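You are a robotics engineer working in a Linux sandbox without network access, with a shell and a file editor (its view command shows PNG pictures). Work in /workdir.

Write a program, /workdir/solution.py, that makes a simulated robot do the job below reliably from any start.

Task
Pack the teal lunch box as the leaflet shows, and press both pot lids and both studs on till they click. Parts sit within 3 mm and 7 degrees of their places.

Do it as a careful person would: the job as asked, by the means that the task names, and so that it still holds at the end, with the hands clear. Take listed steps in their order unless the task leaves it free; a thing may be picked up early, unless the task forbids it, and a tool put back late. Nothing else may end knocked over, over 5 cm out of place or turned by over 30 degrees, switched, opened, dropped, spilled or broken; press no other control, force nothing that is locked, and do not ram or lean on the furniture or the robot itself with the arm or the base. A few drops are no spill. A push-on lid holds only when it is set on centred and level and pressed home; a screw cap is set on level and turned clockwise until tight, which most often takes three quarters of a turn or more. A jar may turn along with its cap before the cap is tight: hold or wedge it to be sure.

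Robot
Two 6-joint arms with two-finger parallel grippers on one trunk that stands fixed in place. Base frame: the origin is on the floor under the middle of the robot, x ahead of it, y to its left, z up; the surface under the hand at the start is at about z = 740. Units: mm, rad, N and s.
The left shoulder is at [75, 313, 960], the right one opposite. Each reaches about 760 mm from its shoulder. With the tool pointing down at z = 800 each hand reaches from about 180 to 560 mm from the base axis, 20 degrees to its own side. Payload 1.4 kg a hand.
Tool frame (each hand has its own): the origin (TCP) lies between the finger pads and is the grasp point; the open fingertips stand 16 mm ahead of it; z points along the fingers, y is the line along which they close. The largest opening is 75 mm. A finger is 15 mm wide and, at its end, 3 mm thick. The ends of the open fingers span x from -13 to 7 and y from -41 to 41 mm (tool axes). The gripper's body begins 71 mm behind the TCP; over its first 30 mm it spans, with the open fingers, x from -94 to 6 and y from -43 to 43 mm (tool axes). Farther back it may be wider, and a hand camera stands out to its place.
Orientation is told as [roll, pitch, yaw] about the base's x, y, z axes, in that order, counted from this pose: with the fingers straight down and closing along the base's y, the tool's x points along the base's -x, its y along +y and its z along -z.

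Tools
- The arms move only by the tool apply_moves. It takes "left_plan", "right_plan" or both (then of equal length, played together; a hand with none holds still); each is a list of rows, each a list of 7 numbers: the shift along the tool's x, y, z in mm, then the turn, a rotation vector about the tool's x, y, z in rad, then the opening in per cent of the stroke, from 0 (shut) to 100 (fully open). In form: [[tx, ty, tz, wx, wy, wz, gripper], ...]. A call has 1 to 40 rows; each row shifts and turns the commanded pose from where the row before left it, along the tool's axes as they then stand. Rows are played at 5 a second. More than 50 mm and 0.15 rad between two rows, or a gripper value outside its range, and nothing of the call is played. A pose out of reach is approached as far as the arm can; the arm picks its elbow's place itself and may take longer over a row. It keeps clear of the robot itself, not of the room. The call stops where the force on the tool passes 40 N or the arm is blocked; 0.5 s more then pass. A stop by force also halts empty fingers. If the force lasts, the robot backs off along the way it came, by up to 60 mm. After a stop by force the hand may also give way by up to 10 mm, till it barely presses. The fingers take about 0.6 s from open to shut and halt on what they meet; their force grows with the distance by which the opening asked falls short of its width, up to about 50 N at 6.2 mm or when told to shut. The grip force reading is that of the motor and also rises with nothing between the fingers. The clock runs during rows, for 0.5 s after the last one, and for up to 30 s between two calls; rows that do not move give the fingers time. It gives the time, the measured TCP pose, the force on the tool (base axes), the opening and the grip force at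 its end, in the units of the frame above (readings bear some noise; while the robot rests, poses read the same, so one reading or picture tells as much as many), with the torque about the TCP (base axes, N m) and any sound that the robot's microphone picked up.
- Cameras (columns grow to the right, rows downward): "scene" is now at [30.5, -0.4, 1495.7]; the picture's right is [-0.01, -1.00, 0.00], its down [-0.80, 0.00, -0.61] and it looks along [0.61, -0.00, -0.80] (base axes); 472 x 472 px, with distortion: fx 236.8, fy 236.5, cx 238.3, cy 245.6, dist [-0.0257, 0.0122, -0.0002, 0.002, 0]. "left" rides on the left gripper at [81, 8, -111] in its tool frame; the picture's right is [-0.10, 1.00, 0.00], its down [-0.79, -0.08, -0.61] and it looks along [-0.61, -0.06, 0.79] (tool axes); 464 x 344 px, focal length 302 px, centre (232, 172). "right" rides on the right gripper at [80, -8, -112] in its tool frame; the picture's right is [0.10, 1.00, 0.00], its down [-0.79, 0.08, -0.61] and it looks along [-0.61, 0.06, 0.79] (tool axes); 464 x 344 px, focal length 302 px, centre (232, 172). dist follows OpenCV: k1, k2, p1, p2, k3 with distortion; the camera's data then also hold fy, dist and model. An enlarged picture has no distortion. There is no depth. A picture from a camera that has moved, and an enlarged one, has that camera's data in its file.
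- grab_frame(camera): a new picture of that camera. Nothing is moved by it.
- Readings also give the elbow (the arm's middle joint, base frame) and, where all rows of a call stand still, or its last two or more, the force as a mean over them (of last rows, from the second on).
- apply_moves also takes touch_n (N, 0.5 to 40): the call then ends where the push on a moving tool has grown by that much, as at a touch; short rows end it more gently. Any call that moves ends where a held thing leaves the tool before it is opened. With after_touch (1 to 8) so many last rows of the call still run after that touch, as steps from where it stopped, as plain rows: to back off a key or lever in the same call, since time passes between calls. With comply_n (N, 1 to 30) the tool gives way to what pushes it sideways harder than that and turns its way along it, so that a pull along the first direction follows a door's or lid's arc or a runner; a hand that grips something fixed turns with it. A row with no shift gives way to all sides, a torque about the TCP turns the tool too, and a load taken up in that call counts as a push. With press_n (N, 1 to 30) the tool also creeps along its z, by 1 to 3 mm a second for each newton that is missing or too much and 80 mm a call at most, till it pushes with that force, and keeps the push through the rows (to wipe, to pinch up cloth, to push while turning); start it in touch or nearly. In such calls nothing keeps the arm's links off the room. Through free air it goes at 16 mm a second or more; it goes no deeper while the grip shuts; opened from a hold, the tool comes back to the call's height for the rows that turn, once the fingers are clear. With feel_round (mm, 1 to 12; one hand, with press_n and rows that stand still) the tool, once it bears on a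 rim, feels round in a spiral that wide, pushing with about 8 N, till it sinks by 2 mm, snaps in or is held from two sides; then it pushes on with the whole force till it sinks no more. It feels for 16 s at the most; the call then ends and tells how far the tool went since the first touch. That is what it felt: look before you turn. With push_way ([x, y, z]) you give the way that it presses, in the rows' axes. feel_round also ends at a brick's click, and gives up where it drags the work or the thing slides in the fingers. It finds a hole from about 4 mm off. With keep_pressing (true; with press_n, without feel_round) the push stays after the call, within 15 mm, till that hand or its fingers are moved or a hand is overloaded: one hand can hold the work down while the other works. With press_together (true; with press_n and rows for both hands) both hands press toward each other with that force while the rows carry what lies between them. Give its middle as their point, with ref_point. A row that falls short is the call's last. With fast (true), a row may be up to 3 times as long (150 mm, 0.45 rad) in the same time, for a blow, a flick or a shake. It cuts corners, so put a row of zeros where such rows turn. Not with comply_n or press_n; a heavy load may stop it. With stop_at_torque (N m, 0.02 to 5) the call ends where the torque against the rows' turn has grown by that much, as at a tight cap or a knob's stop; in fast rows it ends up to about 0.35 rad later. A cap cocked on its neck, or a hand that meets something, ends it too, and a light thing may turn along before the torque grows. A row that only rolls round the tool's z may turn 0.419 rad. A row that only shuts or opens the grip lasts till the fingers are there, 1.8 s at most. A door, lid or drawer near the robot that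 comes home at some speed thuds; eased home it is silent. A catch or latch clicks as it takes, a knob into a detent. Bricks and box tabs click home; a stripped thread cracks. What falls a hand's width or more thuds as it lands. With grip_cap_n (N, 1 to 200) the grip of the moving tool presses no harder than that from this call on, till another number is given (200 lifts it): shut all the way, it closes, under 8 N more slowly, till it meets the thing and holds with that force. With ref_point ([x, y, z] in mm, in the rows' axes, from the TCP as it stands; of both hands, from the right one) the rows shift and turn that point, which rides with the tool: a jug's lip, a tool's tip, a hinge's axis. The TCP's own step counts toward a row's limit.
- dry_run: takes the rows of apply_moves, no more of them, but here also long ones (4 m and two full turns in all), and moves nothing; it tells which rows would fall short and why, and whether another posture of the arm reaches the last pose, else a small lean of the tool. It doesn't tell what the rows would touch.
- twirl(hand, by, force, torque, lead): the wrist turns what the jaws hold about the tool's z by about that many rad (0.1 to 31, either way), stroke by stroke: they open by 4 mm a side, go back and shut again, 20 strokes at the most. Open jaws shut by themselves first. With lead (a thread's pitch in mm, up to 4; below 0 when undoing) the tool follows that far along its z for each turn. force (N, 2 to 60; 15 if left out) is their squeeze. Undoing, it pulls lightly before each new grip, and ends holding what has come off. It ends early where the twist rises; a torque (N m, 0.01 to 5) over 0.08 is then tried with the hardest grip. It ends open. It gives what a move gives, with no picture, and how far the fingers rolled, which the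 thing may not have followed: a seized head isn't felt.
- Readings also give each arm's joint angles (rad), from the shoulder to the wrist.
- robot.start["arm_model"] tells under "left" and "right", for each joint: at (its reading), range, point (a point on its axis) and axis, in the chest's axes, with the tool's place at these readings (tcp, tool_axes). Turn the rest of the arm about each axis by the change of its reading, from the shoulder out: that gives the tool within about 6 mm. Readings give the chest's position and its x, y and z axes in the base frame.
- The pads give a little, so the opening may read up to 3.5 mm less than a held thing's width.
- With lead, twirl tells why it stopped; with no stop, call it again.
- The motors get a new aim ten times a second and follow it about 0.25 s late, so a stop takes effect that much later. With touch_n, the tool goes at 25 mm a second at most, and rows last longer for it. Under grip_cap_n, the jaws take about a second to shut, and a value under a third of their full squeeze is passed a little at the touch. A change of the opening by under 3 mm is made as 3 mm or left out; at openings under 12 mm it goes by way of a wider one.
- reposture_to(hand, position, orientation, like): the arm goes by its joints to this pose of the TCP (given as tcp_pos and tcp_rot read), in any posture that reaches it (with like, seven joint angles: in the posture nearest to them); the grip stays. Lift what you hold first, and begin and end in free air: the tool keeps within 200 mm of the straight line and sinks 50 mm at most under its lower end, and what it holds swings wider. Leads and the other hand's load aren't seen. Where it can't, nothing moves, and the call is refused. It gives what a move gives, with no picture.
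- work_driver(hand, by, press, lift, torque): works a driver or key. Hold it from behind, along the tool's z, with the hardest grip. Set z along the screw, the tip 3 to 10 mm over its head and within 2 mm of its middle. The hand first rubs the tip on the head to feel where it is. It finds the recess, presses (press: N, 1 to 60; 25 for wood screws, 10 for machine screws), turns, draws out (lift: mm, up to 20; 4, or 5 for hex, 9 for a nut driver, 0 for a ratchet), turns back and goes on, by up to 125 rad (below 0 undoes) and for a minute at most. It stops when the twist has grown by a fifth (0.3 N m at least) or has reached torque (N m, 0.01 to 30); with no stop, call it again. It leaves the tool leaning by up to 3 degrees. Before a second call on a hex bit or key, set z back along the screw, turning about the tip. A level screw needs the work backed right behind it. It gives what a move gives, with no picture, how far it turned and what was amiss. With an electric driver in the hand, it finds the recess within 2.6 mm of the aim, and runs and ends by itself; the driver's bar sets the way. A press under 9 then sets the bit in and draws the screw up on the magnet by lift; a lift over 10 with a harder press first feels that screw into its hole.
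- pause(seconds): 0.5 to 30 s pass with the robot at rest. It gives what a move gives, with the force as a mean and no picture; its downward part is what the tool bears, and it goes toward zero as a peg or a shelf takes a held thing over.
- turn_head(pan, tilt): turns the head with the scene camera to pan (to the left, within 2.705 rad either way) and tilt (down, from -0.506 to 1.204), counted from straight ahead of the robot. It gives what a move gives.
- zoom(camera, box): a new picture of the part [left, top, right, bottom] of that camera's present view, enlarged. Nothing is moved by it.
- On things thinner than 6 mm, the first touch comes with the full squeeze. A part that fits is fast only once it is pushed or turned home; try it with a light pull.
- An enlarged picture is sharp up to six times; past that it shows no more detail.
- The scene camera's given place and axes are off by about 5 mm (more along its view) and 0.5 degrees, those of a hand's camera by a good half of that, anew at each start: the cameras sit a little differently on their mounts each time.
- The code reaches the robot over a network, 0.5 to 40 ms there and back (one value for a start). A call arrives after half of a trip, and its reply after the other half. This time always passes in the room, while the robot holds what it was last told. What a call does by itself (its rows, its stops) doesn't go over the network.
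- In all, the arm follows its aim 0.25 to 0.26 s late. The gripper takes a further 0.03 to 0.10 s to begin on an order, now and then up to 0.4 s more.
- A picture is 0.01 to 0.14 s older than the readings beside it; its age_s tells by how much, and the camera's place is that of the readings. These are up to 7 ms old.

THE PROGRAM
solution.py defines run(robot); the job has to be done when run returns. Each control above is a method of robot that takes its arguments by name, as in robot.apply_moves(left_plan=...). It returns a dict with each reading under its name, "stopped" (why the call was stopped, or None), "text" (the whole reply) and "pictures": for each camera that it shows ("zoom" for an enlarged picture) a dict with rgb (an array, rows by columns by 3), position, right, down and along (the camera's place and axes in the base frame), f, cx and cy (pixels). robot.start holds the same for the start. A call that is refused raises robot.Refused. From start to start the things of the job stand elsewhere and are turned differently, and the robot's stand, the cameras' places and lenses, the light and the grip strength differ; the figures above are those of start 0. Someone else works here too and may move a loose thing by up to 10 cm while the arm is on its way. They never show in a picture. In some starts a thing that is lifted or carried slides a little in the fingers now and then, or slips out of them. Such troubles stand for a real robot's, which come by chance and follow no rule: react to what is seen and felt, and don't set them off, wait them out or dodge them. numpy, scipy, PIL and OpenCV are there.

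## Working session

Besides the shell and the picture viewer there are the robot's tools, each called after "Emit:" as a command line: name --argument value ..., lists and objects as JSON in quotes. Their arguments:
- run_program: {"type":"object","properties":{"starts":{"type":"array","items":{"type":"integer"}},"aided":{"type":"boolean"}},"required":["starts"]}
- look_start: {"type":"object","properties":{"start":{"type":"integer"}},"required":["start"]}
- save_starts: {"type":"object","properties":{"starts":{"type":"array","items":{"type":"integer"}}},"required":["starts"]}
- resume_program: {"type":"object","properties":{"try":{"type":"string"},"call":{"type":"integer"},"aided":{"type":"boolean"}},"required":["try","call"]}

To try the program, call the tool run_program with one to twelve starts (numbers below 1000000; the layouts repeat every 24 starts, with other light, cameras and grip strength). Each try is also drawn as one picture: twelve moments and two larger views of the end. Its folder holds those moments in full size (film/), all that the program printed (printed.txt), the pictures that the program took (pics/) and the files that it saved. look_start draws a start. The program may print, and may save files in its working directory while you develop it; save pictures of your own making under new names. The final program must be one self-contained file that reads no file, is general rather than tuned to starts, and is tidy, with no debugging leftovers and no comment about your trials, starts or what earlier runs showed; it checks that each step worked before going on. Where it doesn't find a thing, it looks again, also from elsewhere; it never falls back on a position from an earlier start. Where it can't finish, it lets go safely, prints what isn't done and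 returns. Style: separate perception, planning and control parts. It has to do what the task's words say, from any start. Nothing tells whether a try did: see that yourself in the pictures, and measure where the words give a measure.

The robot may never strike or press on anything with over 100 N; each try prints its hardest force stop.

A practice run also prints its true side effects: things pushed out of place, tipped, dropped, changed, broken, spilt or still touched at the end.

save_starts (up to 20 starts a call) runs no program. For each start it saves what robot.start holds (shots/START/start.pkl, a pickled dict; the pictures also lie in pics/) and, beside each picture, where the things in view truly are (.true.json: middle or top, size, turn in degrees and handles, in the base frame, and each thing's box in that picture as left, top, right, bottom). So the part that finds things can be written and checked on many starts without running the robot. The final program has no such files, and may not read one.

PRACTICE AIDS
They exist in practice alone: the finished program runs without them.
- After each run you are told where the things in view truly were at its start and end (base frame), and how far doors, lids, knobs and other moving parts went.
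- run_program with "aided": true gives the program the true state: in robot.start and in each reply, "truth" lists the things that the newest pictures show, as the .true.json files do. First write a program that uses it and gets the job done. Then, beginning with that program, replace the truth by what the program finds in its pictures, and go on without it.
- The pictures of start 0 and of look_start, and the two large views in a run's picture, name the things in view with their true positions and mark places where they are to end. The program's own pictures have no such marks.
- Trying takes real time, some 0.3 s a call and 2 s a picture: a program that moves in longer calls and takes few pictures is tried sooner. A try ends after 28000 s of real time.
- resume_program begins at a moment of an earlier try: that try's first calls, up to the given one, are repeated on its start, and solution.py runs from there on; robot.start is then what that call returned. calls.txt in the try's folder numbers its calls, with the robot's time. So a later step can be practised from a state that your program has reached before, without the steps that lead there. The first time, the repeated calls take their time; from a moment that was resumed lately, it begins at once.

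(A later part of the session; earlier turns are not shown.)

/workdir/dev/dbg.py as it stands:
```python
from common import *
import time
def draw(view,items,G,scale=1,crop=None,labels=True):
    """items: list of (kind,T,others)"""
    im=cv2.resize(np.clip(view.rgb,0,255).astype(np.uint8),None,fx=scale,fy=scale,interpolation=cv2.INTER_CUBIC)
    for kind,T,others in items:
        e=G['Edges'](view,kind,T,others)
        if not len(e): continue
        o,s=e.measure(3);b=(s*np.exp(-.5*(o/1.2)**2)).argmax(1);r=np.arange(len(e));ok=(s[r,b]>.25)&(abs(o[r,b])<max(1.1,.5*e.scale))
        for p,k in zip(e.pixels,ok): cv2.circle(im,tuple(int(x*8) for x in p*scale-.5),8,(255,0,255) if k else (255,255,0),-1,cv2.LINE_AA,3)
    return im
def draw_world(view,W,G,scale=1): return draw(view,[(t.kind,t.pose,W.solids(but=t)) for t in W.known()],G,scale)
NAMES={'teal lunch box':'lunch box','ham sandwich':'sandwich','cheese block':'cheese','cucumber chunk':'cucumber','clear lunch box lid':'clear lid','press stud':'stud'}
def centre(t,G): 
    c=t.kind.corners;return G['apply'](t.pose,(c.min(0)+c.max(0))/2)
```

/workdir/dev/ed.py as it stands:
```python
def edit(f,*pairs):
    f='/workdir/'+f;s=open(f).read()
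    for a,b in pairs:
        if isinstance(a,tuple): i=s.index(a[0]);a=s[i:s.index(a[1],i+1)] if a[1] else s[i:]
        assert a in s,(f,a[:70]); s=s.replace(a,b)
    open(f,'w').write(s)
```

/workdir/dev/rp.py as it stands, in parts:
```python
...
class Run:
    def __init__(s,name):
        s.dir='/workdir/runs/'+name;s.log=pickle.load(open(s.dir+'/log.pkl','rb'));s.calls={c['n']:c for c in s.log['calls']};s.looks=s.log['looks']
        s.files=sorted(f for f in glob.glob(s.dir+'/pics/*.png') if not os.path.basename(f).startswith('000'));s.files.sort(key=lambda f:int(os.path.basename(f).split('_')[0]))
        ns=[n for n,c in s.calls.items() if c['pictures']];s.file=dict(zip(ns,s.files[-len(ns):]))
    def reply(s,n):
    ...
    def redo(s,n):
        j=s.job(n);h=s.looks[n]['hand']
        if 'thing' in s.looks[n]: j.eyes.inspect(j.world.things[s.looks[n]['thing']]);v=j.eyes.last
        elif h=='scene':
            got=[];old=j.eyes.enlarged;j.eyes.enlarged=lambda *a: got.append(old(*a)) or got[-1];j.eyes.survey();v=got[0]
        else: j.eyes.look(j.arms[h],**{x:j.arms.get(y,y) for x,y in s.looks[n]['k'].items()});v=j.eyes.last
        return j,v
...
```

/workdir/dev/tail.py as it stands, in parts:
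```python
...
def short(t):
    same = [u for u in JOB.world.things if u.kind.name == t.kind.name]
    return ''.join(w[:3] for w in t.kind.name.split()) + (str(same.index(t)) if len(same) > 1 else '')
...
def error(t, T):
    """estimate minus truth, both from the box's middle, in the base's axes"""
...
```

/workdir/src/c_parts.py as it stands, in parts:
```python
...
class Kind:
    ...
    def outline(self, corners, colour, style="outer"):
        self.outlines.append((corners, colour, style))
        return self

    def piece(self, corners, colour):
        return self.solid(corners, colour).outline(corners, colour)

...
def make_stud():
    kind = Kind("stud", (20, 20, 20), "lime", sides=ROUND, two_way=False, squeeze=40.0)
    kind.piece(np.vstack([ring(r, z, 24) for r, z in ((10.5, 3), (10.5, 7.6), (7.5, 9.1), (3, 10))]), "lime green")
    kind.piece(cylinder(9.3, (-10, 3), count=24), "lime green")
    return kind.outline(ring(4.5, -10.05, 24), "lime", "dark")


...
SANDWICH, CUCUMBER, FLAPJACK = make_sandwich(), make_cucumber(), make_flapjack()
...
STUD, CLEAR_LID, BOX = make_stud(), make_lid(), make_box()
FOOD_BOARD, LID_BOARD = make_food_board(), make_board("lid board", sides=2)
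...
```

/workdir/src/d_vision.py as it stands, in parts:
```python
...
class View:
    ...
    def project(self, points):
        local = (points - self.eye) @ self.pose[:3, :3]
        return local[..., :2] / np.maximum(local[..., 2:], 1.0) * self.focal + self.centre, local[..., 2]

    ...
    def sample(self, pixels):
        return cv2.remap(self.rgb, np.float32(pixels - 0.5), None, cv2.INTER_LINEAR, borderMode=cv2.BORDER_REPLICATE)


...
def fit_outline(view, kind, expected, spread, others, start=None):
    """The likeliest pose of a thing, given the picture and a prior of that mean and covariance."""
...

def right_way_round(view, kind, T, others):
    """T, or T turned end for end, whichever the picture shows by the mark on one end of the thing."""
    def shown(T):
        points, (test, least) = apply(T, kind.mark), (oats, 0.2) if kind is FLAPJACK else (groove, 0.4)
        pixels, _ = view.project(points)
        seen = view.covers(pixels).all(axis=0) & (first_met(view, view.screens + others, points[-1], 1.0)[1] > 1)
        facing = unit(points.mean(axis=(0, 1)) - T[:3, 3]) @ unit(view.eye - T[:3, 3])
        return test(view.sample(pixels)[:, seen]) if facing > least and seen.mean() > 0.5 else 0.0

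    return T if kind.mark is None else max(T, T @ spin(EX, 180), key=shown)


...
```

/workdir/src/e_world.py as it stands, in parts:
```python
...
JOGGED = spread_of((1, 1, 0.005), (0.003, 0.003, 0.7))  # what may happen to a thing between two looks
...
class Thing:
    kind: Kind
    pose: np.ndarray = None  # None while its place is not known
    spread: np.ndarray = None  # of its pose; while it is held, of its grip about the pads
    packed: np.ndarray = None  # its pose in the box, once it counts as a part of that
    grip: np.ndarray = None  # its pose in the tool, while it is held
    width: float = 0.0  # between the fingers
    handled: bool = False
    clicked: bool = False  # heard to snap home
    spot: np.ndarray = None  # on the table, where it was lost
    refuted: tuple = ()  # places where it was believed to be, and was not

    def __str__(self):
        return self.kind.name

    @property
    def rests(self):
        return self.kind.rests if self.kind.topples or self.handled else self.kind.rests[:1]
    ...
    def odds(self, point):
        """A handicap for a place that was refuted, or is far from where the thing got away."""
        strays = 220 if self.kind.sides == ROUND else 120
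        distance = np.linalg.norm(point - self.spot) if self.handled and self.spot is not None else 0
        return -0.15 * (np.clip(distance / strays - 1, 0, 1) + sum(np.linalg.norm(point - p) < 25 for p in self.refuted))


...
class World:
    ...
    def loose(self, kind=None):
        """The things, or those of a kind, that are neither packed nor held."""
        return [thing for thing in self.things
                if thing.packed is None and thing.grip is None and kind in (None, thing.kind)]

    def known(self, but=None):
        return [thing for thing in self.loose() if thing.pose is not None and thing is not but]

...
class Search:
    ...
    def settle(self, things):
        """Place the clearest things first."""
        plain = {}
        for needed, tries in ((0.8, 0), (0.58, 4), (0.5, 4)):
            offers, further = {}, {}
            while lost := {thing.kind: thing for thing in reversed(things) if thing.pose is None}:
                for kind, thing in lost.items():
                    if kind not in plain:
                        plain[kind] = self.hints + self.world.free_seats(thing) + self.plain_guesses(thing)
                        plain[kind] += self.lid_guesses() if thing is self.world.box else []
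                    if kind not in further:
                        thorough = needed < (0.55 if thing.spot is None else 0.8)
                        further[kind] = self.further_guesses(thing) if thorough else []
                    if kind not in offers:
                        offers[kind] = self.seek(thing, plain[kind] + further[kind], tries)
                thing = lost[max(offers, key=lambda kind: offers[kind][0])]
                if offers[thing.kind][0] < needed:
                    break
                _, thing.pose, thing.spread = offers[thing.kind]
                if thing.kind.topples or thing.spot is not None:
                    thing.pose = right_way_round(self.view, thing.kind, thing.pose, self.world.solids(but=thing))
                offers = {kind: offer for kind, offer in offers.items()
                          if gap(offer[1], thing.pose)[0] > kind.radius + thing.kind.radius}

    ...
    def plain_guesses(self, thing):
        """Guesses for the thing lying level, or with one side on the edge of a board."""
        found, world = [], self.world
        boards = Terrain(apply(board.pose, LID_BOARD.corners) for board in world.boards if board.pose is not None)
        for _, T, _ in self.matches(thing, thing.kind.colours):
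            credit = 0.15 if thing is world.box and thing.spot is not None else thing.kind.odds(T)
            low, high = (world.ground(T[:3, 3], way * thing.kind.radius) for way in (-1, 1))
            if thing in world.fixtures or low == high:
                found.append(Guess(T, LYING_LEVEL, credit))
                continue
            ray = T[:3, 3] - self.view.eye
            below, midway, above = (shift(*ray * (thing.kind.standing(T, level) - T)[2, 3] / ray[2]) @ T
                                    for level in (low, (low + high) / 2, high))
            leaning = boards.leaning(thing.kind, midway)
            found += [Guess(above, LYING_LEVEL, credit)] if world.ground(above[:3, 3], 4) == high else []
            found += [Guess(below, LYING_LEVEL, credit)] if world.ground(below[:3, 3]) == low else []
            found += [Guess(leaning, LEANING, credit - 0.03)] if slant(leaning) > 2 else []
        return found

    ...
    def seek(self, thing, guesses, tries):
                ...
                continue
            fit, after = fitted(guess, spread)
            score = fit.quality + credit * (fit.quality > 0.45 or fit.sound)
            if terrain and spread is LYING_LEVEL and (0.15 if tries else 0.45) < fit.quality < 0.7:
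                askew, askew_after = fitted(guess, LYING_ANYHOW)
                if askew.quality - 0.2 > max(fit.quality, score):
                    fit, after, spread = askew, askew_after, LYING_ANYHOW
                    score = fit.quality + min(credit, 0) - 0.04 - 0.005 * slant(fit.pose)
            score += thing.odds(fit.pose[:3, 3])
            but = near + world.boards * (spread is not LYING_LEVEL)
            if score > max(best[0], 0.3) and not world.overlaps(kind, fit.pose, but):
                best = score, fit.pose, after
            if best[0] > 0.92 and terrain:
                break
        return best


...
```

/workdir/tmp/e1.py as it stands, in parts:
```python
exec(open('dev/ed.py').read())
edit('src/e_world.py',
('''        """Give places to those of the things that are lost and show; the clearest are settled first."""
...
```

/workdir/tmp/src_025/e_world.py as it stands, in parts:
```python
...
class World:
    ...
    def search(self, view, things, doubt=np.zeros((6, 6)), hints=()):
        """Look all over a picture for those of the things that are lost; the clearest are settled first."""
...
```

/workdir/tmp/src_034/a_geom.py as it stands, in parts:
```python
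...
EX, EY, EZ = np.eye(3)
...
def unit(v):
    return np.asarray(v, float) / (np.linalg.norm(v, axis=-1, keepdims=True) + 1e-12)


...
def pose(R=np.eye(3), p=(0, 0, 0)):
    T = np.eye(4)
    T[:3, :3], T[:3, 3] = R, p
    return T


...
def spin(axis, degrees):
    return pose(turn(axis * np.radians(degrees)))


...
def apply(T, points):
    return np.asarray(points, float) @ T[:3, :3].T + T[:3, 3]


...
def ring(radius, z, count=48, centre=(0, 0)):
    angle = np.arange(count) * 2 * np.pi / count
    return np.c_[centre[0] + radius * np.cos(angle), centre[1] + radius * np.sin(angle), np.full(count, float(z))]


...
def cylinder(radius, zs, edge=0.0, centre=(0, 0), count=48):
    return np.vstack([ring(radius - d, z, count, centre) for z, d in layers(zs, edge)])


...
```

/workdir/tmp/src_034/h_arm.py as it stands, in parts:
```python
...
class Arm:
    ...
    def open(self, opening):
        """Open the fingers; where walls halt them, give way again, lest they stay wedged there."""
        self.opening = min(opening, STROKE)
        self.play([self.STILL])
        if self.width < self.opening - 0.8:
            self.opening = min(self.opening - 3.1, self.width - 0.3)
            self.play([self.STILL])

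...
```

```bash
cd /workdir; cat dev/tail.py
```

```text
# ---- development only ----
import pickle, time, base64, traceback, re, zlib
np.set_printoptions(precision=1, suppress=True, linewidth=200)
TRACE, CALLS, LOOKS, CHECKS = [], [], {}, {}
JOB = None
SLIP, SLIPS = [None], {}
CAP = 1250
def say(*a): TRACE.append(' '.join(map(str, a)))
def short(t):
    same = [u for u in JOB.world.things if u.kind.name == t.kind.name]
    return ''.join(w[:3] for w in t.kind.name.split()) + (str(same.index(t)) if len(same) > 1 else '')
class Spy:
    def __init__(s, robot, n=0): s.robot, s.n, s.start, s.Refused, s.t, s.truth = robot, n, robot.start, robot.Refused, 0, None
    def __getattr__(s, name):
        def call(**kw):
            r = None
            if s.t > CAP and not RESUME: raise KeyboardInterrupt('time cap')
            if name == 'apply_moves' and SLIP[0] is not None:
                h = 'left' if 'left_plan' in kw else 'right'; arm = JOB.arms[h]; rows = kw[h + '_plan']
                if arm.load is not None and rows[0][6] == 0:
                    if SLIP[0] < len(rows):
                        k = SLIP[0]; SLIP[0] = None; wide = min(100, (arm.load.width + 7) / .75)
                        s.robot.apply_moves(**{h + '_plan': rows[:k] + [x[:6] + [wide] for x in rows[k:k + 3]]})
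                        r = s.robot.apply_moves(**{h + '_plan': [[0] * 7] * 2}); r['stopped'] = 'TEST: the held thing left the tool'
                    else: SLIP[0] -= len(rows)
            r = r or getattr(s.robot, name)(**kw); s.n += 1
            d = {k: v for k, v in r.items() if k != 'pictures'}
            d.update(call=name, kw=kw, n=s.n, pictures={c: {k: v for k, v in p.items() if k != 'rgb'} for c, p in r.get('pictures', {}).items()})
            if r.get('pictures'): s.truth = r.get('truth')
            CALLS.append(d); s.t = r.get('time', s.t)
            if name == 'apply_moves':
                h = 'left' if 'left_plan' in kw else 'right'; o = {k: v for k, v in kw.items() if not k.endswith('_plan') and k != 'push_way'}
                extra = [l for l in r['text'].split('\n') if l.strip() and not re.match(r'(time|left|right|chest|head pan|.*stops so far)', l) and l != r['stopped']]
                if o or extra or r['stopped']: say(f'   #{s.n} {r["time"]}s', o, 'w', r[h + '_gripper_width'], 'g', r[h + '_grasp_force'], 'F', r[h + '_ft_force'], 'STOP ' + r['stopped'] if r['stopped'] else '', ' | '.join(extra)[:420])
            return r
        return call
def snapshot(j):
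    T = j.world.things
    return pickle.loads(pickle.dumps(dict(things=[{k: v for k, v in vars(t).items() if k != 'kind'} for t in T],
        mounts={h: {k: v for k, v in vars(a.mount).items() if k != 'kinematics'} for h, a in j.arms.items()},
        arms={h: {**{k: v for k, v in vars(a).items() if k not in ('robot', 'mount', 'load', 'watch')}, 'load': None if a.load is None else T.index(a.load)} for h, a in j.arms.items()},
        over=None if j.eyes.overview is None else (j.eyes.overview.rgb.shape, j.eyes.overview.focal, j.eyes.overview.centre, j.eyes.overview.pose), leeway=list(j.leeway.values()),
        unclear=[T.index(t) for t in j.eyes.unclear], head=vars(j.eyes.head), tints=j.eyes.tints, done={LEAFLET.index(s): T.index(t) for s, t in j.done.items() if t in T},
        start={**{k: v for k, v in j.robot.start.items() if k.endswith(('_tcp_pos', '_tcp_rot', '_width'))}, 'pictures': {c: {k: v for k, v in p.items() if k != 'rgb'} for c, p in j.robot.start['pictures'].items()}})))
def restore(robot, S):
    global JOB
    S = pickle.loads(pickle.dumps(S)); robot.start = {**S['start'], 'left_ft_force': [0, 0, 0], 'right_ft_force': [0, 0, 0]}; JOB = j = Job(robot); T = j.world.things
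    for t, d in zip(T, S['things']): vars(t).update(d)
    for h, a in j.arms.items():
        vars(a.mount).update(S['mounts'][h]); vars(a).update(S['arms'][h]); a.load = None if a.load is None else T[a.load]
    vars(j.eyes.head).update(S['head']); j.eyes.tints = S['tints']; j.done = {LEAFLET[s]: T[t] for s, t in S['done'].items()}
    if S.get('over'): j.eyes.overview = View(np.zeros(S['over'][0], np.uint8), *S['over'][1:])
    j.leeway.update(zip(LEAFLET, S.get('leeway', [])))
    for t, d in zip(T, S['things']):
        if 'handled' not in d: t.handled = t.spot is not None
    j.eyes.unclear = {T[k] for k in S.get('unclear', [])}; j.world.assemble()
    return j
def wrap(cls, name):
    def deco(f):
        old = getattr(cls, name); setattr(cls, name, lambda self, *a, **k: f(old, self, *a, **k))
    return deco
def deg(d): return np.r_[d[:3], np.degrees(d[3:])]
@wrap(World, 'follow')
def _(old, w, view, mount, things):
    before = {t: t.pose for t in things}; c = mount.camera(mount.state); fits = old(w, view, mount, things)
    TRACE[-1] += ' cam%.1f/%.1f ' % gap(view.pose, c) + ' '.join(f'{short(t)}:{f.quality * 100:.0f}' + (f'n{f.count}' if f.quality < .5 else '') + ('d%.0f' % gap(t.pose, before[t])[0] if gap(t.pose, before[t])[0] > 1.5 else '') for t, f in fits.items() if f.count >= 10)
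    return fits
@wrap(Eyes, 'follow_load')
def _(old, e, view, tool, thing, w):
    g = thing.grip; FITS.clear(); r = old(e, view, tool, thing, w); TRACE[-1] += f' held[{r} {"/".join(FITS)} {deg(difference(thing.grip, g))}]'; return r
FITS = []; _best = best_fit
def best_fit(*a): f = _best(*a); FITS.append('%.0f' % (f.quality * 100)); return f
@wrap(Eyes, 'look')
def _(old, e, arm, *a, **k):
    n = e.robot.n + 1; LOOKS[n] = dict(state=snapshot(JOB), hand=arm.hand, k={x: getattr(y, 'hand', y) for x, y in k.items()}); say(f'  look#{n} {arm.hand[0]}'); t = time.process_time(); i = len(TRACE) - 1
    r = old(e, arm, *a, **k); LOOKS[n]['after'] = snapshot(JOB)
    if time.process_time() - t > 1: TRACE[i] += ' (%.1fs)' % (time.process_time() - t)
    if arm.load is not None: TRACE[i] += error(arm.load, arm.pose @ arm.load.grip)
    return r
NAMES = {'teal lunch box': 'lunch box', 'ham sandwich': 'sandwich', 'cheese block': 'cheese', 'cucumber chunk': 'cucumber', 'clear lunch box lid': 'clear lid', 'press stud': 'stud'}
BOXTRUE = [None]
def middle(t, T): c = (BOX if t is JOB.world.box else t.kind).corners; return apply(T, (c.min(0) + c.max(0)) / 2)
def error(t, T):
    """estimate minus truth, both from the box's middle, in the base's axes"""
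    truth = getattr(JOB.robot, 'truth', None)
    if not isinstance(truth, list) or T is None or JOB.world.box.pose is None: return ''
    box = [u for u in truth if u['name'] == 'teal lunch box']; BOXTRUE[0] = box[0] if box else BOXTRUE[0]
    same = [u for u in truth if NAMES.get(u['name'], u['name']) == t.kind.name]
    if not same or BOXTRUE[0] is None: return ''
    rel = middle(t, T) - middle(JOB.world.box, JOB.world.box.pose); u = min(same, key=lambda u: np.linalg.norm(rel - np.array(u['centre']) + BOXTRUE[0]['centre']))
    return f' ERR{rel - np.array(u["centre"]) + BOXTRUE[0]["centre"]} tilt {slant(T):.0f}/{u["tilt"]}'
@wrap(Eyes, 'inspect')
def _(old, e, thing):
    n = e.robot.n + 1; LOOKS[n] = dict(state=snapshot(JOB), hand='scene', thing=e.world.things.index(thing)); say(f'  inspect#{n}'); r = old(e, thing); TRACE[-1] += error(thing, thing.pose); return r
@wrap(Job, 'review')
def _(old, j):
    say('== review'); r = old(j)
    for t in j.world.known():
        if t.kind.soft: s = min((s for s in LEAFLET if s.kind is t.kind), key=lambda s: gap(j.goal(s), t.pose)[0]); TRACE[-1] += f' | {short(t)} {(inverse(j.goal(s)) @ t.pose)[:2, 3]}'
    return r
@wrap(Eyes, 'survey')
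def _(old, e):
    n = e.robot.n + 1; LOOKS[n] = dict(state=snapshot(JOB), hand='scene'); say(f'  survey#{n}'); t = time.process_time(); r = old(e); LOOKS[n]['after'] = snapshot(JOB)
    say('   lost:', [short(t) for t in e.world.lost()], '%.1fs' % (time.process_time() - t)); return r
@wrap(Search, 'find')
def _(old, w, things):
    lost = [t for t in things if t.pose is None]; old(w, things)
    if 0 < len(lost) < 4: say('   search', [(short(t), None if t.pose is None else t.pose[:3, 3].round()) for t in lost])
@wrap(Job, 'carry')
def _(old, j, seat):
    SLIP[0] = SLIPS.pop(LEAFLET.index(seat), None); CHECKS[j.robot.n] = snapshot(j); say(f'== {LEAFLET.index(seat)} {seat} @{j.robot.n} t={j.robot.t}'); save(); return old(j, seat)
@wrap(Job, 'take')
def _(old, j, arm, thing, leg):
    say(f'  take {short(thing)} {arm.hand} at {thing.pose[:3, 3].round()} w{leg.width:.0f} lean{np.degrees(np.arccos(-(thing.pose @ leg.grasp)[2, 2])):.0f} skew{leg.skew}/{leg.swing} cost{leg.cost:.1f}', '' if leg.direct else 'VIA')
    return old(j, arm, thing, leg)
@wrap(Job, 'tow')
def _(old, j, thing):
    say('  TOW', short(thing), thing.pose[:3, 3].round()); n = len(CALLS); r = old(j, thing)
    if not r: return r
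    say('   ', [(np.round(c[h + '_tcp_pos']), np.round(c[h + '_ft_force'])) for c in CALLS[n:] if c['call'] == 'apply_moves' for h in HANDS if h + '_plan' in c['kw']][-7:])
    say('  TOWED', None if thing.pose is None else (thing.pose[:3, 3].round(), thing.pose[:3, 0].round(1))); return r
@wrap(Job, 'put_in')
def _(old, j, arm, seat, turned):
    thing = arm.load; r = old(j, arm, seat, turned)
    if r and thing.pose is not None: G = thing.kind.likest(j.goal(seat), thing.pose); B = inverse(j.world.box.pose); say('  sits', j.sits(thing, seat), deg(difference(B @ thing.pose, B @ G)))
    return r
@wrap(Job, 'recover')
def _(old, j):
    loads = [a.load for a in j.arms.values() if a.load is not None]; old(j)
    for t in loads:
        true = [(u['centre'], u['tilt']) for u in (j.robot.truth or []) if NAMES.get(u['name'], u['name']) == t.kind.name]
        say('  RECOVERED', short(t), 'held' if t.grip is not None else None if t.pose is None else f'{t.pose[:3, 3].round()} {slant(t.pose):.0f}{error(t, t.pose)}', true if t.pose is None else '')
@wrap(Eyes, 'reconsider')
def _(old, e, t):
    r = old(e, t)
    if r: say('  RECONSIDERED', short(t), t.pose[2, :3].round(1), error(t, t.pose))
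    return r
@wrap(Job, 'scout')
def _(old, j, things):
    if any(t.pose is None for t in things): say('  SCOUT', [short(t) for t in things if t.pose is None])
    return old(j, things)
@wrap(Trouble, '__init__')
def _(old, t, *a): say('  TROUBLE', *a); old(t, *a)
@wrap(Arm, 'settle')
def _(old, a, T, tol, **k):
    n = a.robot.n; r = old(a, T, tol, **k)
    if a.robot.n - n > 2 or a.miss(T) > tol: say(f'   settle x{a.robot.n - n} miss {a.miss(T):.1f}/{tol}')
    return r
@wrap(Arm, 'press')
def _(old, a, T):
    say('   press'); a.watch = T; r = old(a, T); a.watch = None; TRACE[-1] += f' -> {r}'; return r
@wrap(Job, 'insert')
def _(old, j, a, target, seat, *p):
    say('   insert'); a.watch = lambda: target(seat.snap)
    try: r = old(j, a, target, seat, *p)
    finally: a.watch = None
    TRACE[-1] += f' -> {r}'; return r
@wrap(Job, 'in_groove')
def _(old, j, a, target):
    r = old(j, a, target); TRACE[-1] += f' GROOVE {a.miss(target(), 0):.1f}'; return r
@wrap(Job, 'place')
def _(old, j, a, target):
    say('   place'); i = len(TRACE) - 1; r = old(j, a, target)
    say(f'   -> {r} lag', a.lag(target()).mean(0)); return r
@wrap(Arm, 'lower')
def _(old, a, *p):
    r = old(a, *p); TRACE[-1] += '' if r else ' X'; return r
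@wrap(Planner, 'change_of_grip')
def _(old, p, *a):
    r = old(p, *a); say('  stopover', None if r[0] is None else r[0][:3, 3].round(), '' if r[1] is None else f'HANDOVER w{r[1].width:.0f} cost{r[1].cost:.1f}'); return r
@wrap(Arm, 'move')
def _(old, a, *p, **k):
    r = old(a, *p, **k); T = getattr(a, 'watch', None)
    if T is not None:
        T = T() if callable(T) else T
        if TRACE[-1].startswith('  look'): say('   insert')
        P = a.lowest(T).mean(0); d = apply(a.pose, P) - apply(T, P)
        TRACE[-1] += ' %.0f>%.1f(%.1f,%.1f)F%.0f' % (a.height(T) + (a.aim - a.reading)[2, 3], a.height(T), d[0], d[1], r[a.hand + '_ft_force'][2])
    return r
def save():
    open('trace.txt', 'w').write('\n'.join(TRACE) + '\n'); pickle.dump(dict(calls=CALLS, looks=LOOKS, checks=CHECKS), open('log.pkl', 'wb'))
@wrap(Job, 'prepare')
def _(old, j):
    r = old(j)
    if r and EXTRA == 1:
        arm = j.use('left'); T = shift(680, j.world.box.pose[1, 3] + 25, 905) @ spin(EY, -66) @ pose(DOWN); j.travel(arm, T); arm.move([T]); j.robot.grab_frame(camera='left')
        for v in (20, 70, 120):
            for u in (90, 160, 230, 300): j.robot.zoom(camera='left', box=[u, v, u + 78, v + 58])
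    return r
def run(robot):
    global JOB
    spy = Spy(robot, RESUME[0] if RESUME else 0)
    if DROPS:
        rng = np.random.default_rng(int(abs(robot.start['pictures']['scene']['position'][0]) * 1000)); seats = [k for k in (ONLY or range(3, 16)) if k < UPTO]
        SLIPS.update({int(k): int(rng.integers(3, 19)) for k in rng.permutation(seats)[:DROPS]}); say('drops', SLIPS)
    try:
        if RESUME: job = restore(spy, pickle.loads(zlib.decompress(base64.b64decode(RESUME[1]))))
        else: JOB = job = Job(spy)
        if EXTRA == 2: job.eyes.face_table(); job.clear(); LOOKS[spy.n + 1] = dict(state=snapshot(JOB), hand='scene'); job.eyes.enlarged(block((140, 780), (-620, 720), (TABLE, TABLE + 50)), 3.75); robot.turn_head(pan=2.6, tilt=-0.4); robot.grab_frame(camera="scene"); return
        if RESUME: job.prepare = lambda: True
        unpack = job.world.unpack; job.world.unpack = lambda t: unpack(t) if t in job.world.things else None
        if UPTO < 14 or ONLY or RESUME and len(job.done) > 13: job.review = lambda: True
        job.done.update({s: Thing(s.kind) for k, s in enumerate(LEAFLET) if s not in job.done and (k >= UPTO or ONLY and k not in ONLY)})
        old = job.persist; job.ATTEMPTS = 9; failed = []
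        def persist(step, *a):
            if a and a[0] in failed: job.done[a[0]] = Thing(a[0].kind, packed=a[0].pose)
            r = old(step, *a)
            if not r and a and len(failed) < 3: say('GIVE UP', a[0]); failed.append(a[0]); print('GAVE UP', a[0]); old(job.retire); job.done[a[0]] = Thing(a[0].kind, packed=a[0].pose); return True
            return r
        job.persist = persist
        if not job.do(): say('END NOT DONE'); print('Not done:', [str(s) for s in LEAFLET if s not in job.done])
    except (Exception, KeyboardInterrupt) as e:
        say('END', traceback.format_exc()[-900:]); print('Not done:', repr(e))
    finally:
        say('time', spy.t, 'cpu', round(time.process_time())); save()
```

```bash
cd /workdir; python3 - <<'E'
exec(open('dev/ed.py').read())
edit('dev/rp.py',("        ns=[n for n,c in s.calls.items()","        if s.files[-1].endswith('scene.png') and len(s.files)<40: s.files.pop()\n        ns=[n for n,c in s.calls.items()"))
E
cd dev; export OMP_NUM_THREADS=1; (python3 sv2.py 036_start{96,97,98,99,100,101} > ../tmp/o1.txt 2>&1 &  python3 sv2.py 036_start{102,103,104,105,106,107} > ../tmp/o2.txt 2>&1; wait); cat ../tmp/o1.txt ../tmp/o2.txt | cut -c1-300; cat sv4.py
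```

```text
036_start96 18s icepac:[ 6. -1.  0.] 0/0 redpot:[ 5. -1.  0.] 0/0 san1:[7. 1. 0.] 12/12 che:[ 6. -2.  0.] 0/0
036_start97 25s 
036_start98 24s 
036_start99 17s san0:[0. 0. 2.] 18/13
036_start100 13s redpot:[ 5. -0.  0.] 0/0 yelpotlid:[-4.  1.  0.] 0/0 san1:[5. 2. 0.] 0/0 che:[ 6. -1.  0.] 90/90 stu0:[-5. -0.  0.] 0/0
036_start101 16s 
036_start102 18s 
036_start103 45s lidboa:LOST clelid:LOST icepac:[-33. -51.  29.] 60/0 div0:[ 16.   9. -14.] 76/3 div1:[14.  7. -8.] 7/3 div2:[   4. -520.    0.] 24/3 redpot:LOST yelpot:LOST fla:[ 6.  4. -9.] 0/0 cuc:[  6.   5. -10.] 0/0 san1:LOST
036_start104 23s 
036_start105 15s san0:[2. 4. 1.] 18/12
036_start106 21s cuc:[3. 4. 0.] 0/0
036_start107 20s 
"""sv4.py RUN[:n] KINDNAME [qmin]: list the fits tried for a kind in a survey (absolute places)"""
from rp import *
import rp
name,_,n=sys.argv[1].partition(':');R=Run(name);n=int(n) if n else min(k for k in R.looks if R.looks[k]['hand']=='scene')
G=vars(rp);K=G[sys.argv[2]];bf=rp.best_fit;L=[]
def bf2(view,kind,T,spread,others,tries):
    f=bf(view,kind,T,spread,others,tries)
    if kind.name==K.name: L.append((tries,[k for k in 'LYING_LEVEL LEANING LYING_ANYHOW PERCHED SEATED NEARLY_SEATED'.split() if abs(G[k][2,2]-spread[2,2])<1e-6 and abs(G[k][3,3]-spread[3,3])<1e-9],T,f))
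    return f
rp.best_fit=bf2;j,v=R.redo(n);seen=set()
for tries,nm,T,f in L:
    key=(tries,*(f.pose[:3,3]/4).round(),round(f.quality*20))
    if f.quality>float(sys.argv[3] if len(sys.argv)>3 else .4) and key not in seen: seen.add(key);print(tries,*nm,T[:3,3].round(),'->',f.pose[:3,3].round(),'up',f.pose[2,:3].round(1),'yaw %.0f'%np.degrees(np.arctan2(f.pose[1,0],f.pose[0,0])),'q %.2f n %d'%(f.quality,f.count))
print([None if t.pose is None else t.pose[:3,3].round() for t in j.world.things if t.kind.name==K.name])
```

```bash
cd /workdir/dev; export OMP_NUM_THREADS=1; (python3 sv4.py 036_start103 FOOD_BOARD 0.3 > ../tmp/o1.txt 2>&1 & python3 sv2.py 036_start103 show > ../tmp/o2.txt; wait); cat ../tmp/o1.txt | cut -c1-200; python3 -c "
import cv2;i=cv2.imread('../tmp/a.png');print(i.shape);cv2.imwrite('../tmp/b.png',cv2.resize(i,None,fx=.7,fy=.7,interpolation=cv2.INTER_AREA))"
```

```text
0 [542. 435. 740.] -> [538. 433. 740.] up [-0.  0.  1.] yaw -90 q 0.52 n 172
0 [531. 432. 740.] -> [536. 431. 742.] up [0. 0. 1.] yaw -90 q 0.51 n 173
4 [ 562. -206.  740.] -> [ 538. -200.  737.] up [-0. -0.  1.] yaw -90 q 0.53 n 160
4 [542. 435. 740.] -> [537. 432. 741.] up [-0.  0.  1.] yaw -90 q 0.52 n 173
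5 [ 538. -200.  740.] -> [ 537. -202.  740.] up [-0.  0.  1.] yaw -90 q 0.45 n 161
[array([ 536., -202.,  740.])]
(512, 1482, 3)
```

View /workdir/tmp/b.png

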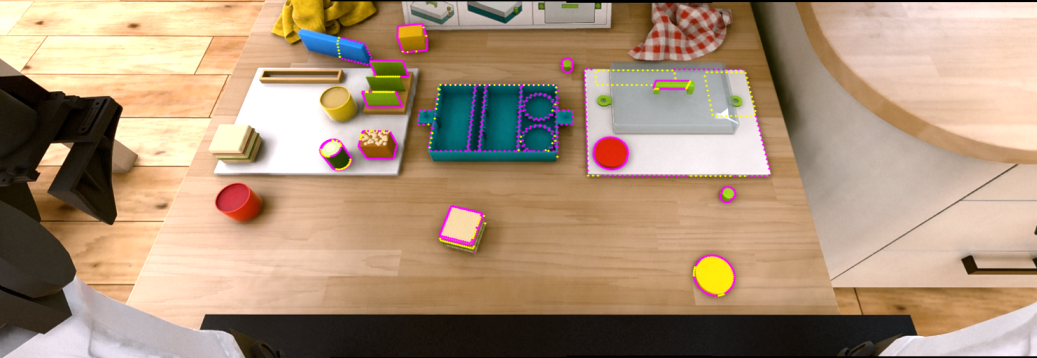

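```bash
cd /workdir; cp -r src tmp/src_035; grep -n "def viewpoint" -A32 src/g_plan.py; grep -n "def lookouts" -A10 src/g_plan.py; cat dev/pm.py | head -30
```

```text
409:    def viewpoint(self, hand, point, distance, roll, across):
410-        """A free tool pose from which the hand's camera looks at a point, best square to a direction; or None."""
411-        mount, poses, costs = self.mounts[hand], [], []
412-        for yaw, lean, farther in itertools.product(range(-180, 180, 15), range(-45, 46, 15), (1, 1.25, 1.5)):
413-            T = spin(EZ, yaw) @ spin(EY, -lean) @ pose(DOWN)
414-            sight = unit(T[:3, :3] @ (-0.45, 0, 0.89))
415-            poses.append(pose(T[:3, :3], point - distance * farther * sight - T[:3, :3] @ mount.eye[:3, 3]))
416-            costs.append(abs(lean) / 50 + 3 * farther + 9 * abs(sight @ across))
417-        poses = np.array(poses)
418-        clearance, = self.terrain().clearance(carried(poses, HAND_POINTS))
419-        eyes = carried(poses, mount.eye[None, :3, 3])[:, 0]
420-        costs = costs + np.abs(mount.kinematics.joints(poses)[:, 5] - roll)
421-        costs[(mount.ease(poses) < 0.4) | (clearance < 55) | (eyes[:, 0] < min(point[0], 200))] = np.inf
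422-        return poses[costs.argmin()] if np.isfinite(costs.min()) else None
423-
424-
425-def within_reach(mount, T):
426-    """T, drawn a little towards the arm's base if it is too far for the arm."""
427-    inward = unit((mount.kinematics.base - T[:3, 3]) * (1, 1, 0))
428-    return next((near for step in range(0, 25, 3) if mount.ease(near := shift(*inward * step) @ T) > -0.1), T)
429-
430-
431-def arch(xs, heights):
432-    """The lowest line over the heights that never dips."""
433-    points = np.c_[np.r_[xs, xs[0], xs[-1]], np.r_[heights, -1, -1]]
434-    top = np.sort([k for k in ConvexHull(points).vertices if k < len(xs)])
435-    return np.interp(xs, xs[top], heights[top])
436-
437-
438-def kept_level(mount, poses, shares):
439-    """The poses turned so that a load tips no more on the way than it must, if the arm can follow that."""
440-    level = poses.copy()
441-    for T, share in zip(level, shares):
405:    def lookouts(self):
406-        """Points to look at in order to see the whole table."""
407-        return [np.array([x, self.world.middle[1] + y, TABLE]) for y in (420, 140, -140, -420) for x in (250, 430, 610)]
408-
409-    def viewpoint(self, hand, point, distance, roll, across):
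410-        """A free tool pose from which the hand's camera looks at a point, best square to a direction; or None."""
411-        mount, poses, costs = self.mounts[hand], [], []
412-        for yaw, lean, farther in itertools.product(range(-180, 180, 15), range(-45, 46, 15), (1, 1.25, 1.5)):
413-            T = spin(EZ, yaw) @ spin(EY, -lean) @ pose(DOWN)
414-            sight = unit(T[:3, :3] @ (-0.45, 0, 0.89))
415-            poses.append(pose(T[:3, :3], point - distance * farther * sight - T[:3, :3] @ mount.eye[:3, 3]))
from rp import *
import rp
out={}
def do(R,run,n):
    j,v=R.redo(n)
    for t in j.world.known():
        if t.kind.mark is not None and (t not in j.eyes.fits or j.eyes.fits[t].sound) and (t in j.eyes.fits or not j.eyes.fits):
            got=[]
            for f in ('groove','oats'):
                old=getattr(rp,f); setattr(rp,f,lambda rgb,old=old: got.append(old(rgb)) or got[-1]); globals()['o'+f]=old
            T=right_way_round(v,t.kind,t.pose,j.world.solids(but=t)); rp.groove,rp.oats=ogroove,ooats
            if got: out.setdefault((t.kind.name,run[:3]=='028' and t.kind is RED_POT),[]).append(f'{got[0]*100:.0f}'+(f'@{n}[{t.pose[2,2]:.0f},{t.pose[0,2]:.0f}]' if run[:3]=='028' and t.kind is RED_POT else '')+(f'FLIP{run}#{n}' if T is not t.pose else ''))
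R=Run('028_start15')
for n in (383,392,394,412,414,439,441,465,467,470,494,496): do(R,'028',n)
for run in ('027_start12','027_start13','027_start14','027_start15','024_start0','024_start2','024_start4','024_start11'):
    R=Run(run)
    txt=open(R.dir+'/trace.txt').read()
    ns=[int(x) for x in re.findall(r'take (?:redpot|yelpot|fla).*\n  look#(\d+)',txt)]+[int(x) for x in re.findall(r'inspect#(\d+).*(?:yelpot|redpot|fla):',txt)][:4]
    for n in ns: do(R,run,n)
for k,v in sorted(out.items()): print(k,' '.join(v))
```

```bash
cd /workdir; python3 - <<'E'
exec(open('dev/ed.py').read())
edit('src/c_parts.py',
 ('''    kind.piece(cylinder(9.3, (-10, 3), count=24), "lime green")
    return kind.outline(ring(4.5, -10.05, 24), "lime", "dark")''',
  '''    kind.piece(cylinder(9.3, (-10, 3), count=24), "lime green")
    kind.mark = np.array([ring(r, -10, 24) for r in (1.0, 2.0, 3.0, 6.2, 7.2)])
    return kind.outline(ring(4.5, -10.05, 24), "lime green", "dark")'''))
edit('src/d_vision.py',
 ('''def right_way_round(''','''def bore(rgb):
    """Above zero if the colours on rings about the middle of a face show a hole."""
    light = rgb.sum(axis=2) + 1
    return 0.85 - light[:3].mean() / np.median(light[3:])


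def right_way_round('''),
 ('''    def shown(T):
        points, (test, least) = apply(T, kind.mark), (oats, 0.2) if kind is FLAPJACK else (groove, 0.4)
''','''    test, least = {FLAPJACK: (oats, 0.2), STUD: (bore, 0.3)}.get(kind, (groove, 0.4))  # how squarely it must show

    def shown(T):
        points = apply(T, kind.mark)
'''))
edit('src/e_world.py',
 ('''            credit = 0.15 if thing is world.box and thing.spot is not None else thing.kind.odds(T)
''','''            credit = 0.15 if thing in world.fixtures else thing.kind.odds(T)  # what lies on them hides some edges
'''),
 ('''            score += thing.odds(fit.pose[:3, 3])
''','''            if kind is FOOD_BOARD:  # its bare outline also fits the other board
                score -= max(fit_outline(self.view, LID_BOARD, fit.pose, JOGGED, others).quality - fit.quality, 0)
            score += thing.odds(fit.pose[:3, 3])
'''),
 ('''                _, thing.pose, thing.spread = offers[thing.kind]
''','''                score, thing.pose, thing.spread = offers[thing.kind]
                thing.doubtful = score < 0.8
'''),
 ('''    handled: bool = False
''','''    handled: bool = False
    doubtful: bool = False  # found with a poor fit, and not yet borne out by a nearer look
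'''))
E
cat > dev/st.py <<'E'
"""st.py RUN[:n].. : bore test of the studs in surveys, against truth"""
from rp import *
import rp
for a in sys.argv[1:]:
    name,_,n=a.partition(':');R=Run(name);n=int(n) if n else min(k for k in R.looks if R.looks[k]['hand']=='scene')
    j,v=R.redo(n);W=j.world;truth={}
    for k in range(n,j.robot.n+1):
        for u in R.calls[k].get('truth') or []: truth[(u['name'],tuple(u['centre']))]=u
    j.robot.truth=list(truth.values());out=[]
    for t in W.loose():
        if t.pose is None: out.append(short(t)+':LOST');continue
        e=error(t,t.pose);m=re.search(r'ERR\[(.*)\] tilt (\d+)/(\S+)',e)
        if t.kind is STUD:
            b=[]
            for T in (t.pose,t.pose@spin(EX,180)):
                P=apply(T,STUD.mark);f=unit(P.mean((0,1))-T[:3,3])@unit(v.eye-T[:3,3])
                if f>0.15: b.append('f%.2f b%.2f'%(f,bore(v.sample(v.project(P)[0]))))
            out.append('[S%.0f/%s %s]'%(np.degrees(np.arccos(t.pose[2,2].clip(-1,1))),m and m[3],' '.join(b)))
        elif m:
            d=np.array(m[1].split(),float);tt=float(m[3]);tilt=np.degrees(np.arccos(np.clip(t.pose[2,2],-1,1)))
            if t.kind.two_way: tilt,tt=min(tilt,180-tilt),min(tt,180-tt)
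            if np.linalg.norm(d)>7.5 or abs(tilt-tt)>7: out.append(f'{short(t)}:{d.round()} {tilt:.0f}/{tt:.0f}')
    print(a[4:],' '.join(out),'D:',','.join(short(t) for t in W.known() if t.doubtful),flush=True)
E
cd dev; export OMP_NUM_THREADS=1; (python3 st.py 036_start{96,97,98,99,100,101,102,103} 026_start{48,49,50,51,52,53} > ../tmp/o1.txt 2>&1 &  python3 st.py 036_start{104,105,106,107} 035_start{72,77,80,81} 026_start{54,55,56,57,58,59} > ../tmp/o2.txt 2>&1; wait); cat ../tmp/o1.txt ../tmp/o2.txt | cut -c1-250
```

```text
start96 [S0/0 f0.86 b-0.17] [S0/0 f0.86 b-0.18] D: redpot,san0,san1,che
start97 [S0/0 f0.84 b-0.15] [S0/0 f0.87 b-0.14] D: fooboa,redpot,yelpot,fla,cuc,san0,san1
start98 [S0/0 f0.95 b-0.14] [S0/0 f0.75 b-0.14] D: fooboa,redpot,yelpot,yelpotlid,fla,cuc,san0,san1
start99 [S0/0 f0.76 b-0.18] [S0/0 f0.91 b-0.17] D: fooboa,redpot,yelpot,san0,san1
start100 [S0/0 f0.81 b-0.18] [S90/0 f0.41 b-0.14] D: redpot,yelpot,san1
start101 [S0/0 f0.84 b-0.16] [S0/0 f0.78 b-0.16] D: fooboa,cuc,san0,san1
start102 [S0/0 f0.86 b-0.15] [S0/0 f0.78 b-0.14] D: redpot,yelpot,cuc,san0,san1
start103 [S0/0 f0.85 b-0.15] [S0/0 f0.76 b-0.12] D: fooboa,redpot,yelpot,fla,cuc,san0,san1
start48 [S0/0 f0.86 b-0.20] [S0/0 f0.85 b-0.17] D: redpot,yelpot,fla,san0,san1,che
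start49 [S0/0 f0.84 b-0.17] [S0/0 f0.87 b-0.17] D: redpot,fla,cuc,san0,san1
start50 [S0/0 f0.76 b-0.15] [S0/0 f0.96 b-0.13] D: fooboa,redpot,yelpot,yelpotlid,fla,cuc,san0,san1
start51 [S0/0 f0.77 b-0.17] [S0/0 f0.91 b-0.14] D: fooboa,redpot,yelpot,fla,san0,san1
start52 [S0/0 f0.81 b-0.16] [S90/0 f0.41 b-0.14] D: redpot,yelpot,cuc,san0,san1
start53 [S0/0 f0.84 b-0.19] [S0/0 f0.78 b-0.16] D: fla,cuc,san0,san1
start104 [S0/180 f0.94 b-0.13] [S180/180 f0.85 b0.52] D: redpot,yelpot,fla,cuc,san0
start105 [S0/0 f0.92 b-0.15] [S0/0 f0.71 b-0.13] D: fooboa,redpot,yelpot,fla,san1
start106 [S0/0 f0.91 b-0.15] [S0/0 f0.83 b-0.14] D: fooboa,redpot,yelpot,fla,cuc,san0,san1
start107 [S0/0 f0.88 b-0.14] [S0/0 f0.80 b-0.19] D: fooboa,redpot,yelpot,fla,san0,san1
start72 san1:[ 220. -230.   15.] 39/0 [S0/0 f0.86 b-0.16] [S0/0 f0.85 b-0.16] D: fooboa,fla,cuc,san1,che
start77 [S0/0 f0.79 b-0.17] [S0/0 f0.84 b-0.17] D: fooboa,redpot,yelpot,fla,cuc,san0,san1
start80 san1:LOST [S0/180 f0.94 b-0.16] [S90/180 f0.52 b-0.15] D: fooboa,redpot,yelpot,cuc,san0
start81 [S0/0 f0.92 b-0.14] [S0/0 f0.72 b-0.14] D: redpot,yelpot,san0,san1
start54 [S0/0 f0.86 b-0.17] [S0/0 f0.78 b-0.17] D: redpot,yelpot,yelpotlid,fla,cuc,san0,san1
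start55 [S0/0 f0.86 b-0.19] [S0/0 f0.76 b-0.12] D: redpot,yelpot,fla,cuc,san1
start56 [S0/180 f0.94 b-0.13] [S180/180 f0.85 b0.57] D: redpot,yelpot,fla,san0,san1,stu1
start57 [S0/0 f0.92 b-0.14] [S0/0 f0.71 b-0.13] D: yelpot,san0,san1
start58 [S0/0 f0.82 b-0.16] [S0/0 f0.90 b-0.16] D: yelpot,cuc,san0,san1
start59 [S0/0 f0.88 b-0.16] [S0/0 f0.80 b-0.17] D: fooboa,fla,san0,san1
```

```bash
cd /workdir/dev; export OMP_NUM_THREADS=1; (python3 sv4.py 035_start80 STUD 0.4 > ../tmp/o1.txt 2>&1 & python3 sv4.py 035_start80 SANDWICH 0.35 > ../tmp/o2.txt; wait); cat ../tmp/o1.txt | cut -c1-120 | head -24; cat ../tmp/o2.txt | cut -c1-120 | tail -22
```

```text
0 LYING_LEVEL [ 336. -333.  750.] -> [ 336. -333.  750.] up [ 0.  0. -1.] yaw -0 q 0.88 n 51
0 LYING_LEVEL [ 243. -158.  750.] -> [ 242. -158.  750.] up [-0.  0.  1.] yaw 0 q 0.89 n 40
0 LYING_LEVEL [ 336. -333.  750.] -> [ 336. -334.  750.] up [0. 0. 1.] yaw 2 q 0.79 n 38
0 LYING_LEVEL [ 335. -333.  750.] -> [ 335. -333.  751.] up [0. 1. 0.] yaw -131 q 0.89 n 39
0 LYING_LEVEL [ 243. -158.  750.] -> [ 242. -158.  750.] up [-0.  0. -1.] yaw -3 q 0.61 n 54
0 LYING_ANYHOW [ 243. -158.  750.] -> [ 242. -158.  751.] up [-0.1  0.  -1. ] yaw -4 q 0.64 n 55
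0 LYING_LEVEL [ 336. -334.  751.] -> [ 336. -334.  750.] up [ 0.  1. -0.] yaw 38 q 0.71 n 50
0 LYING_LEVEL [ 242. -157.  750.] -> [ 242. -157.  751.] up [-0.  1.  0.] yaw -144 q 0.53 n 41
0 LYING_ANYHOW [ 242. -157.  750.] -> [ 242. -157.  750.] up [-0.  1.  0.] yaw -144 q 0.55 n 41
0 LYING_LEVEL [ 514. -128.  760.] -> [ 515. -129.  761.] up [0. 1. 0.] yaw -157 q 0.54 n 34
0 LYING_ANYHOW [ 514. -128.  760.] -> [ 514. -129.  761.] up [0.  1.  0.3] yaw -160 q 0.68 n 35
0 LYING_LEVEL [ 543. -291.  761.] -> [ 543. -291.  760.] up [-0.  1.  0.] yaw 73 q 0.49 n 44
0 LYING_LEVEL [ 543. -292.  760.] -> [ 542. -292.  760.] up [-0. -0.  1.] yaw 1 q 0.43 n 35
0 LYING_LEVEL [ 542. -291.  760.] -> [ 542. -290.  760.] up [-0.  1.  0.] yaw -120 q 0.44 n 35
[array([ 242., -158.,  750.]), array([ 335., -333.,  751.])]
0 LYING_LEVEL [395. 435. 773.] -> [395. 435. 773.] up [-0. -0.  1.] yaw 84 q 0.65 n 270
0 LYING_ANYHOW [395. 435. 773.] -> [395. 434. 774.] up [-0. -0.  1.] yaw 82 q 0.60 n 194
0 LYING_LEVEL [399. 441. 773.] -> [396. 436. 773.] up [-0. -0.  1.] yaw -1 q 0.50 n 271
0 LYING_ANYHOW [399. 441. 773.] -> [396. 435. 773.] up [0. 0. 1.] yaw -6 q 0.62 n 219
4 LYING_LEVEL [395. 435. 773.] -> [395. 435. 773.] up [-0. -0.  1.] yaw 84 q 0.65 n 270
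4 LYING_ANYHOW [395. 435. 773.] -> [395. 434. 774.] up [-0. -0.  1.] yaw 82 q 0.64 n 215
4 LYING_ANYHOW [393. 434. 776.] -> [392. 431. 779.] up [ 0.1  1.  -0. ] yaw -8 q 0.35 n 233
4 LYING_ANYHOW [399. 441. 773.] -> [395. 434. 774.] up [ 0. -0.  1.] yaw -7 q 0.65 n 214
4 LYING_ANYHOW [216. 328. 763.] -> [198. 311. 768.] up [-0.3 -0.   1. ] yaw -2 q 0.49 n 155
4 LYING_ANYHOW [414. 200. 763.] -> [411. 196. 774.] up [0.1 0.2 1. ] yaw 1 q 0.37 n 195
4 PERCHED [216. 328. 763.] -> [198. 311. 768.] up [-0.3 -0.   1. ] yaw -2 q 0.47 n 155
4 PERCHED [209. 320. 776.] -> [199. 308. 776.] up [-0.2  0.8 -0.6] yaw -87 q 0.39 n 158
[array([395., 435., 773.]), None]
```

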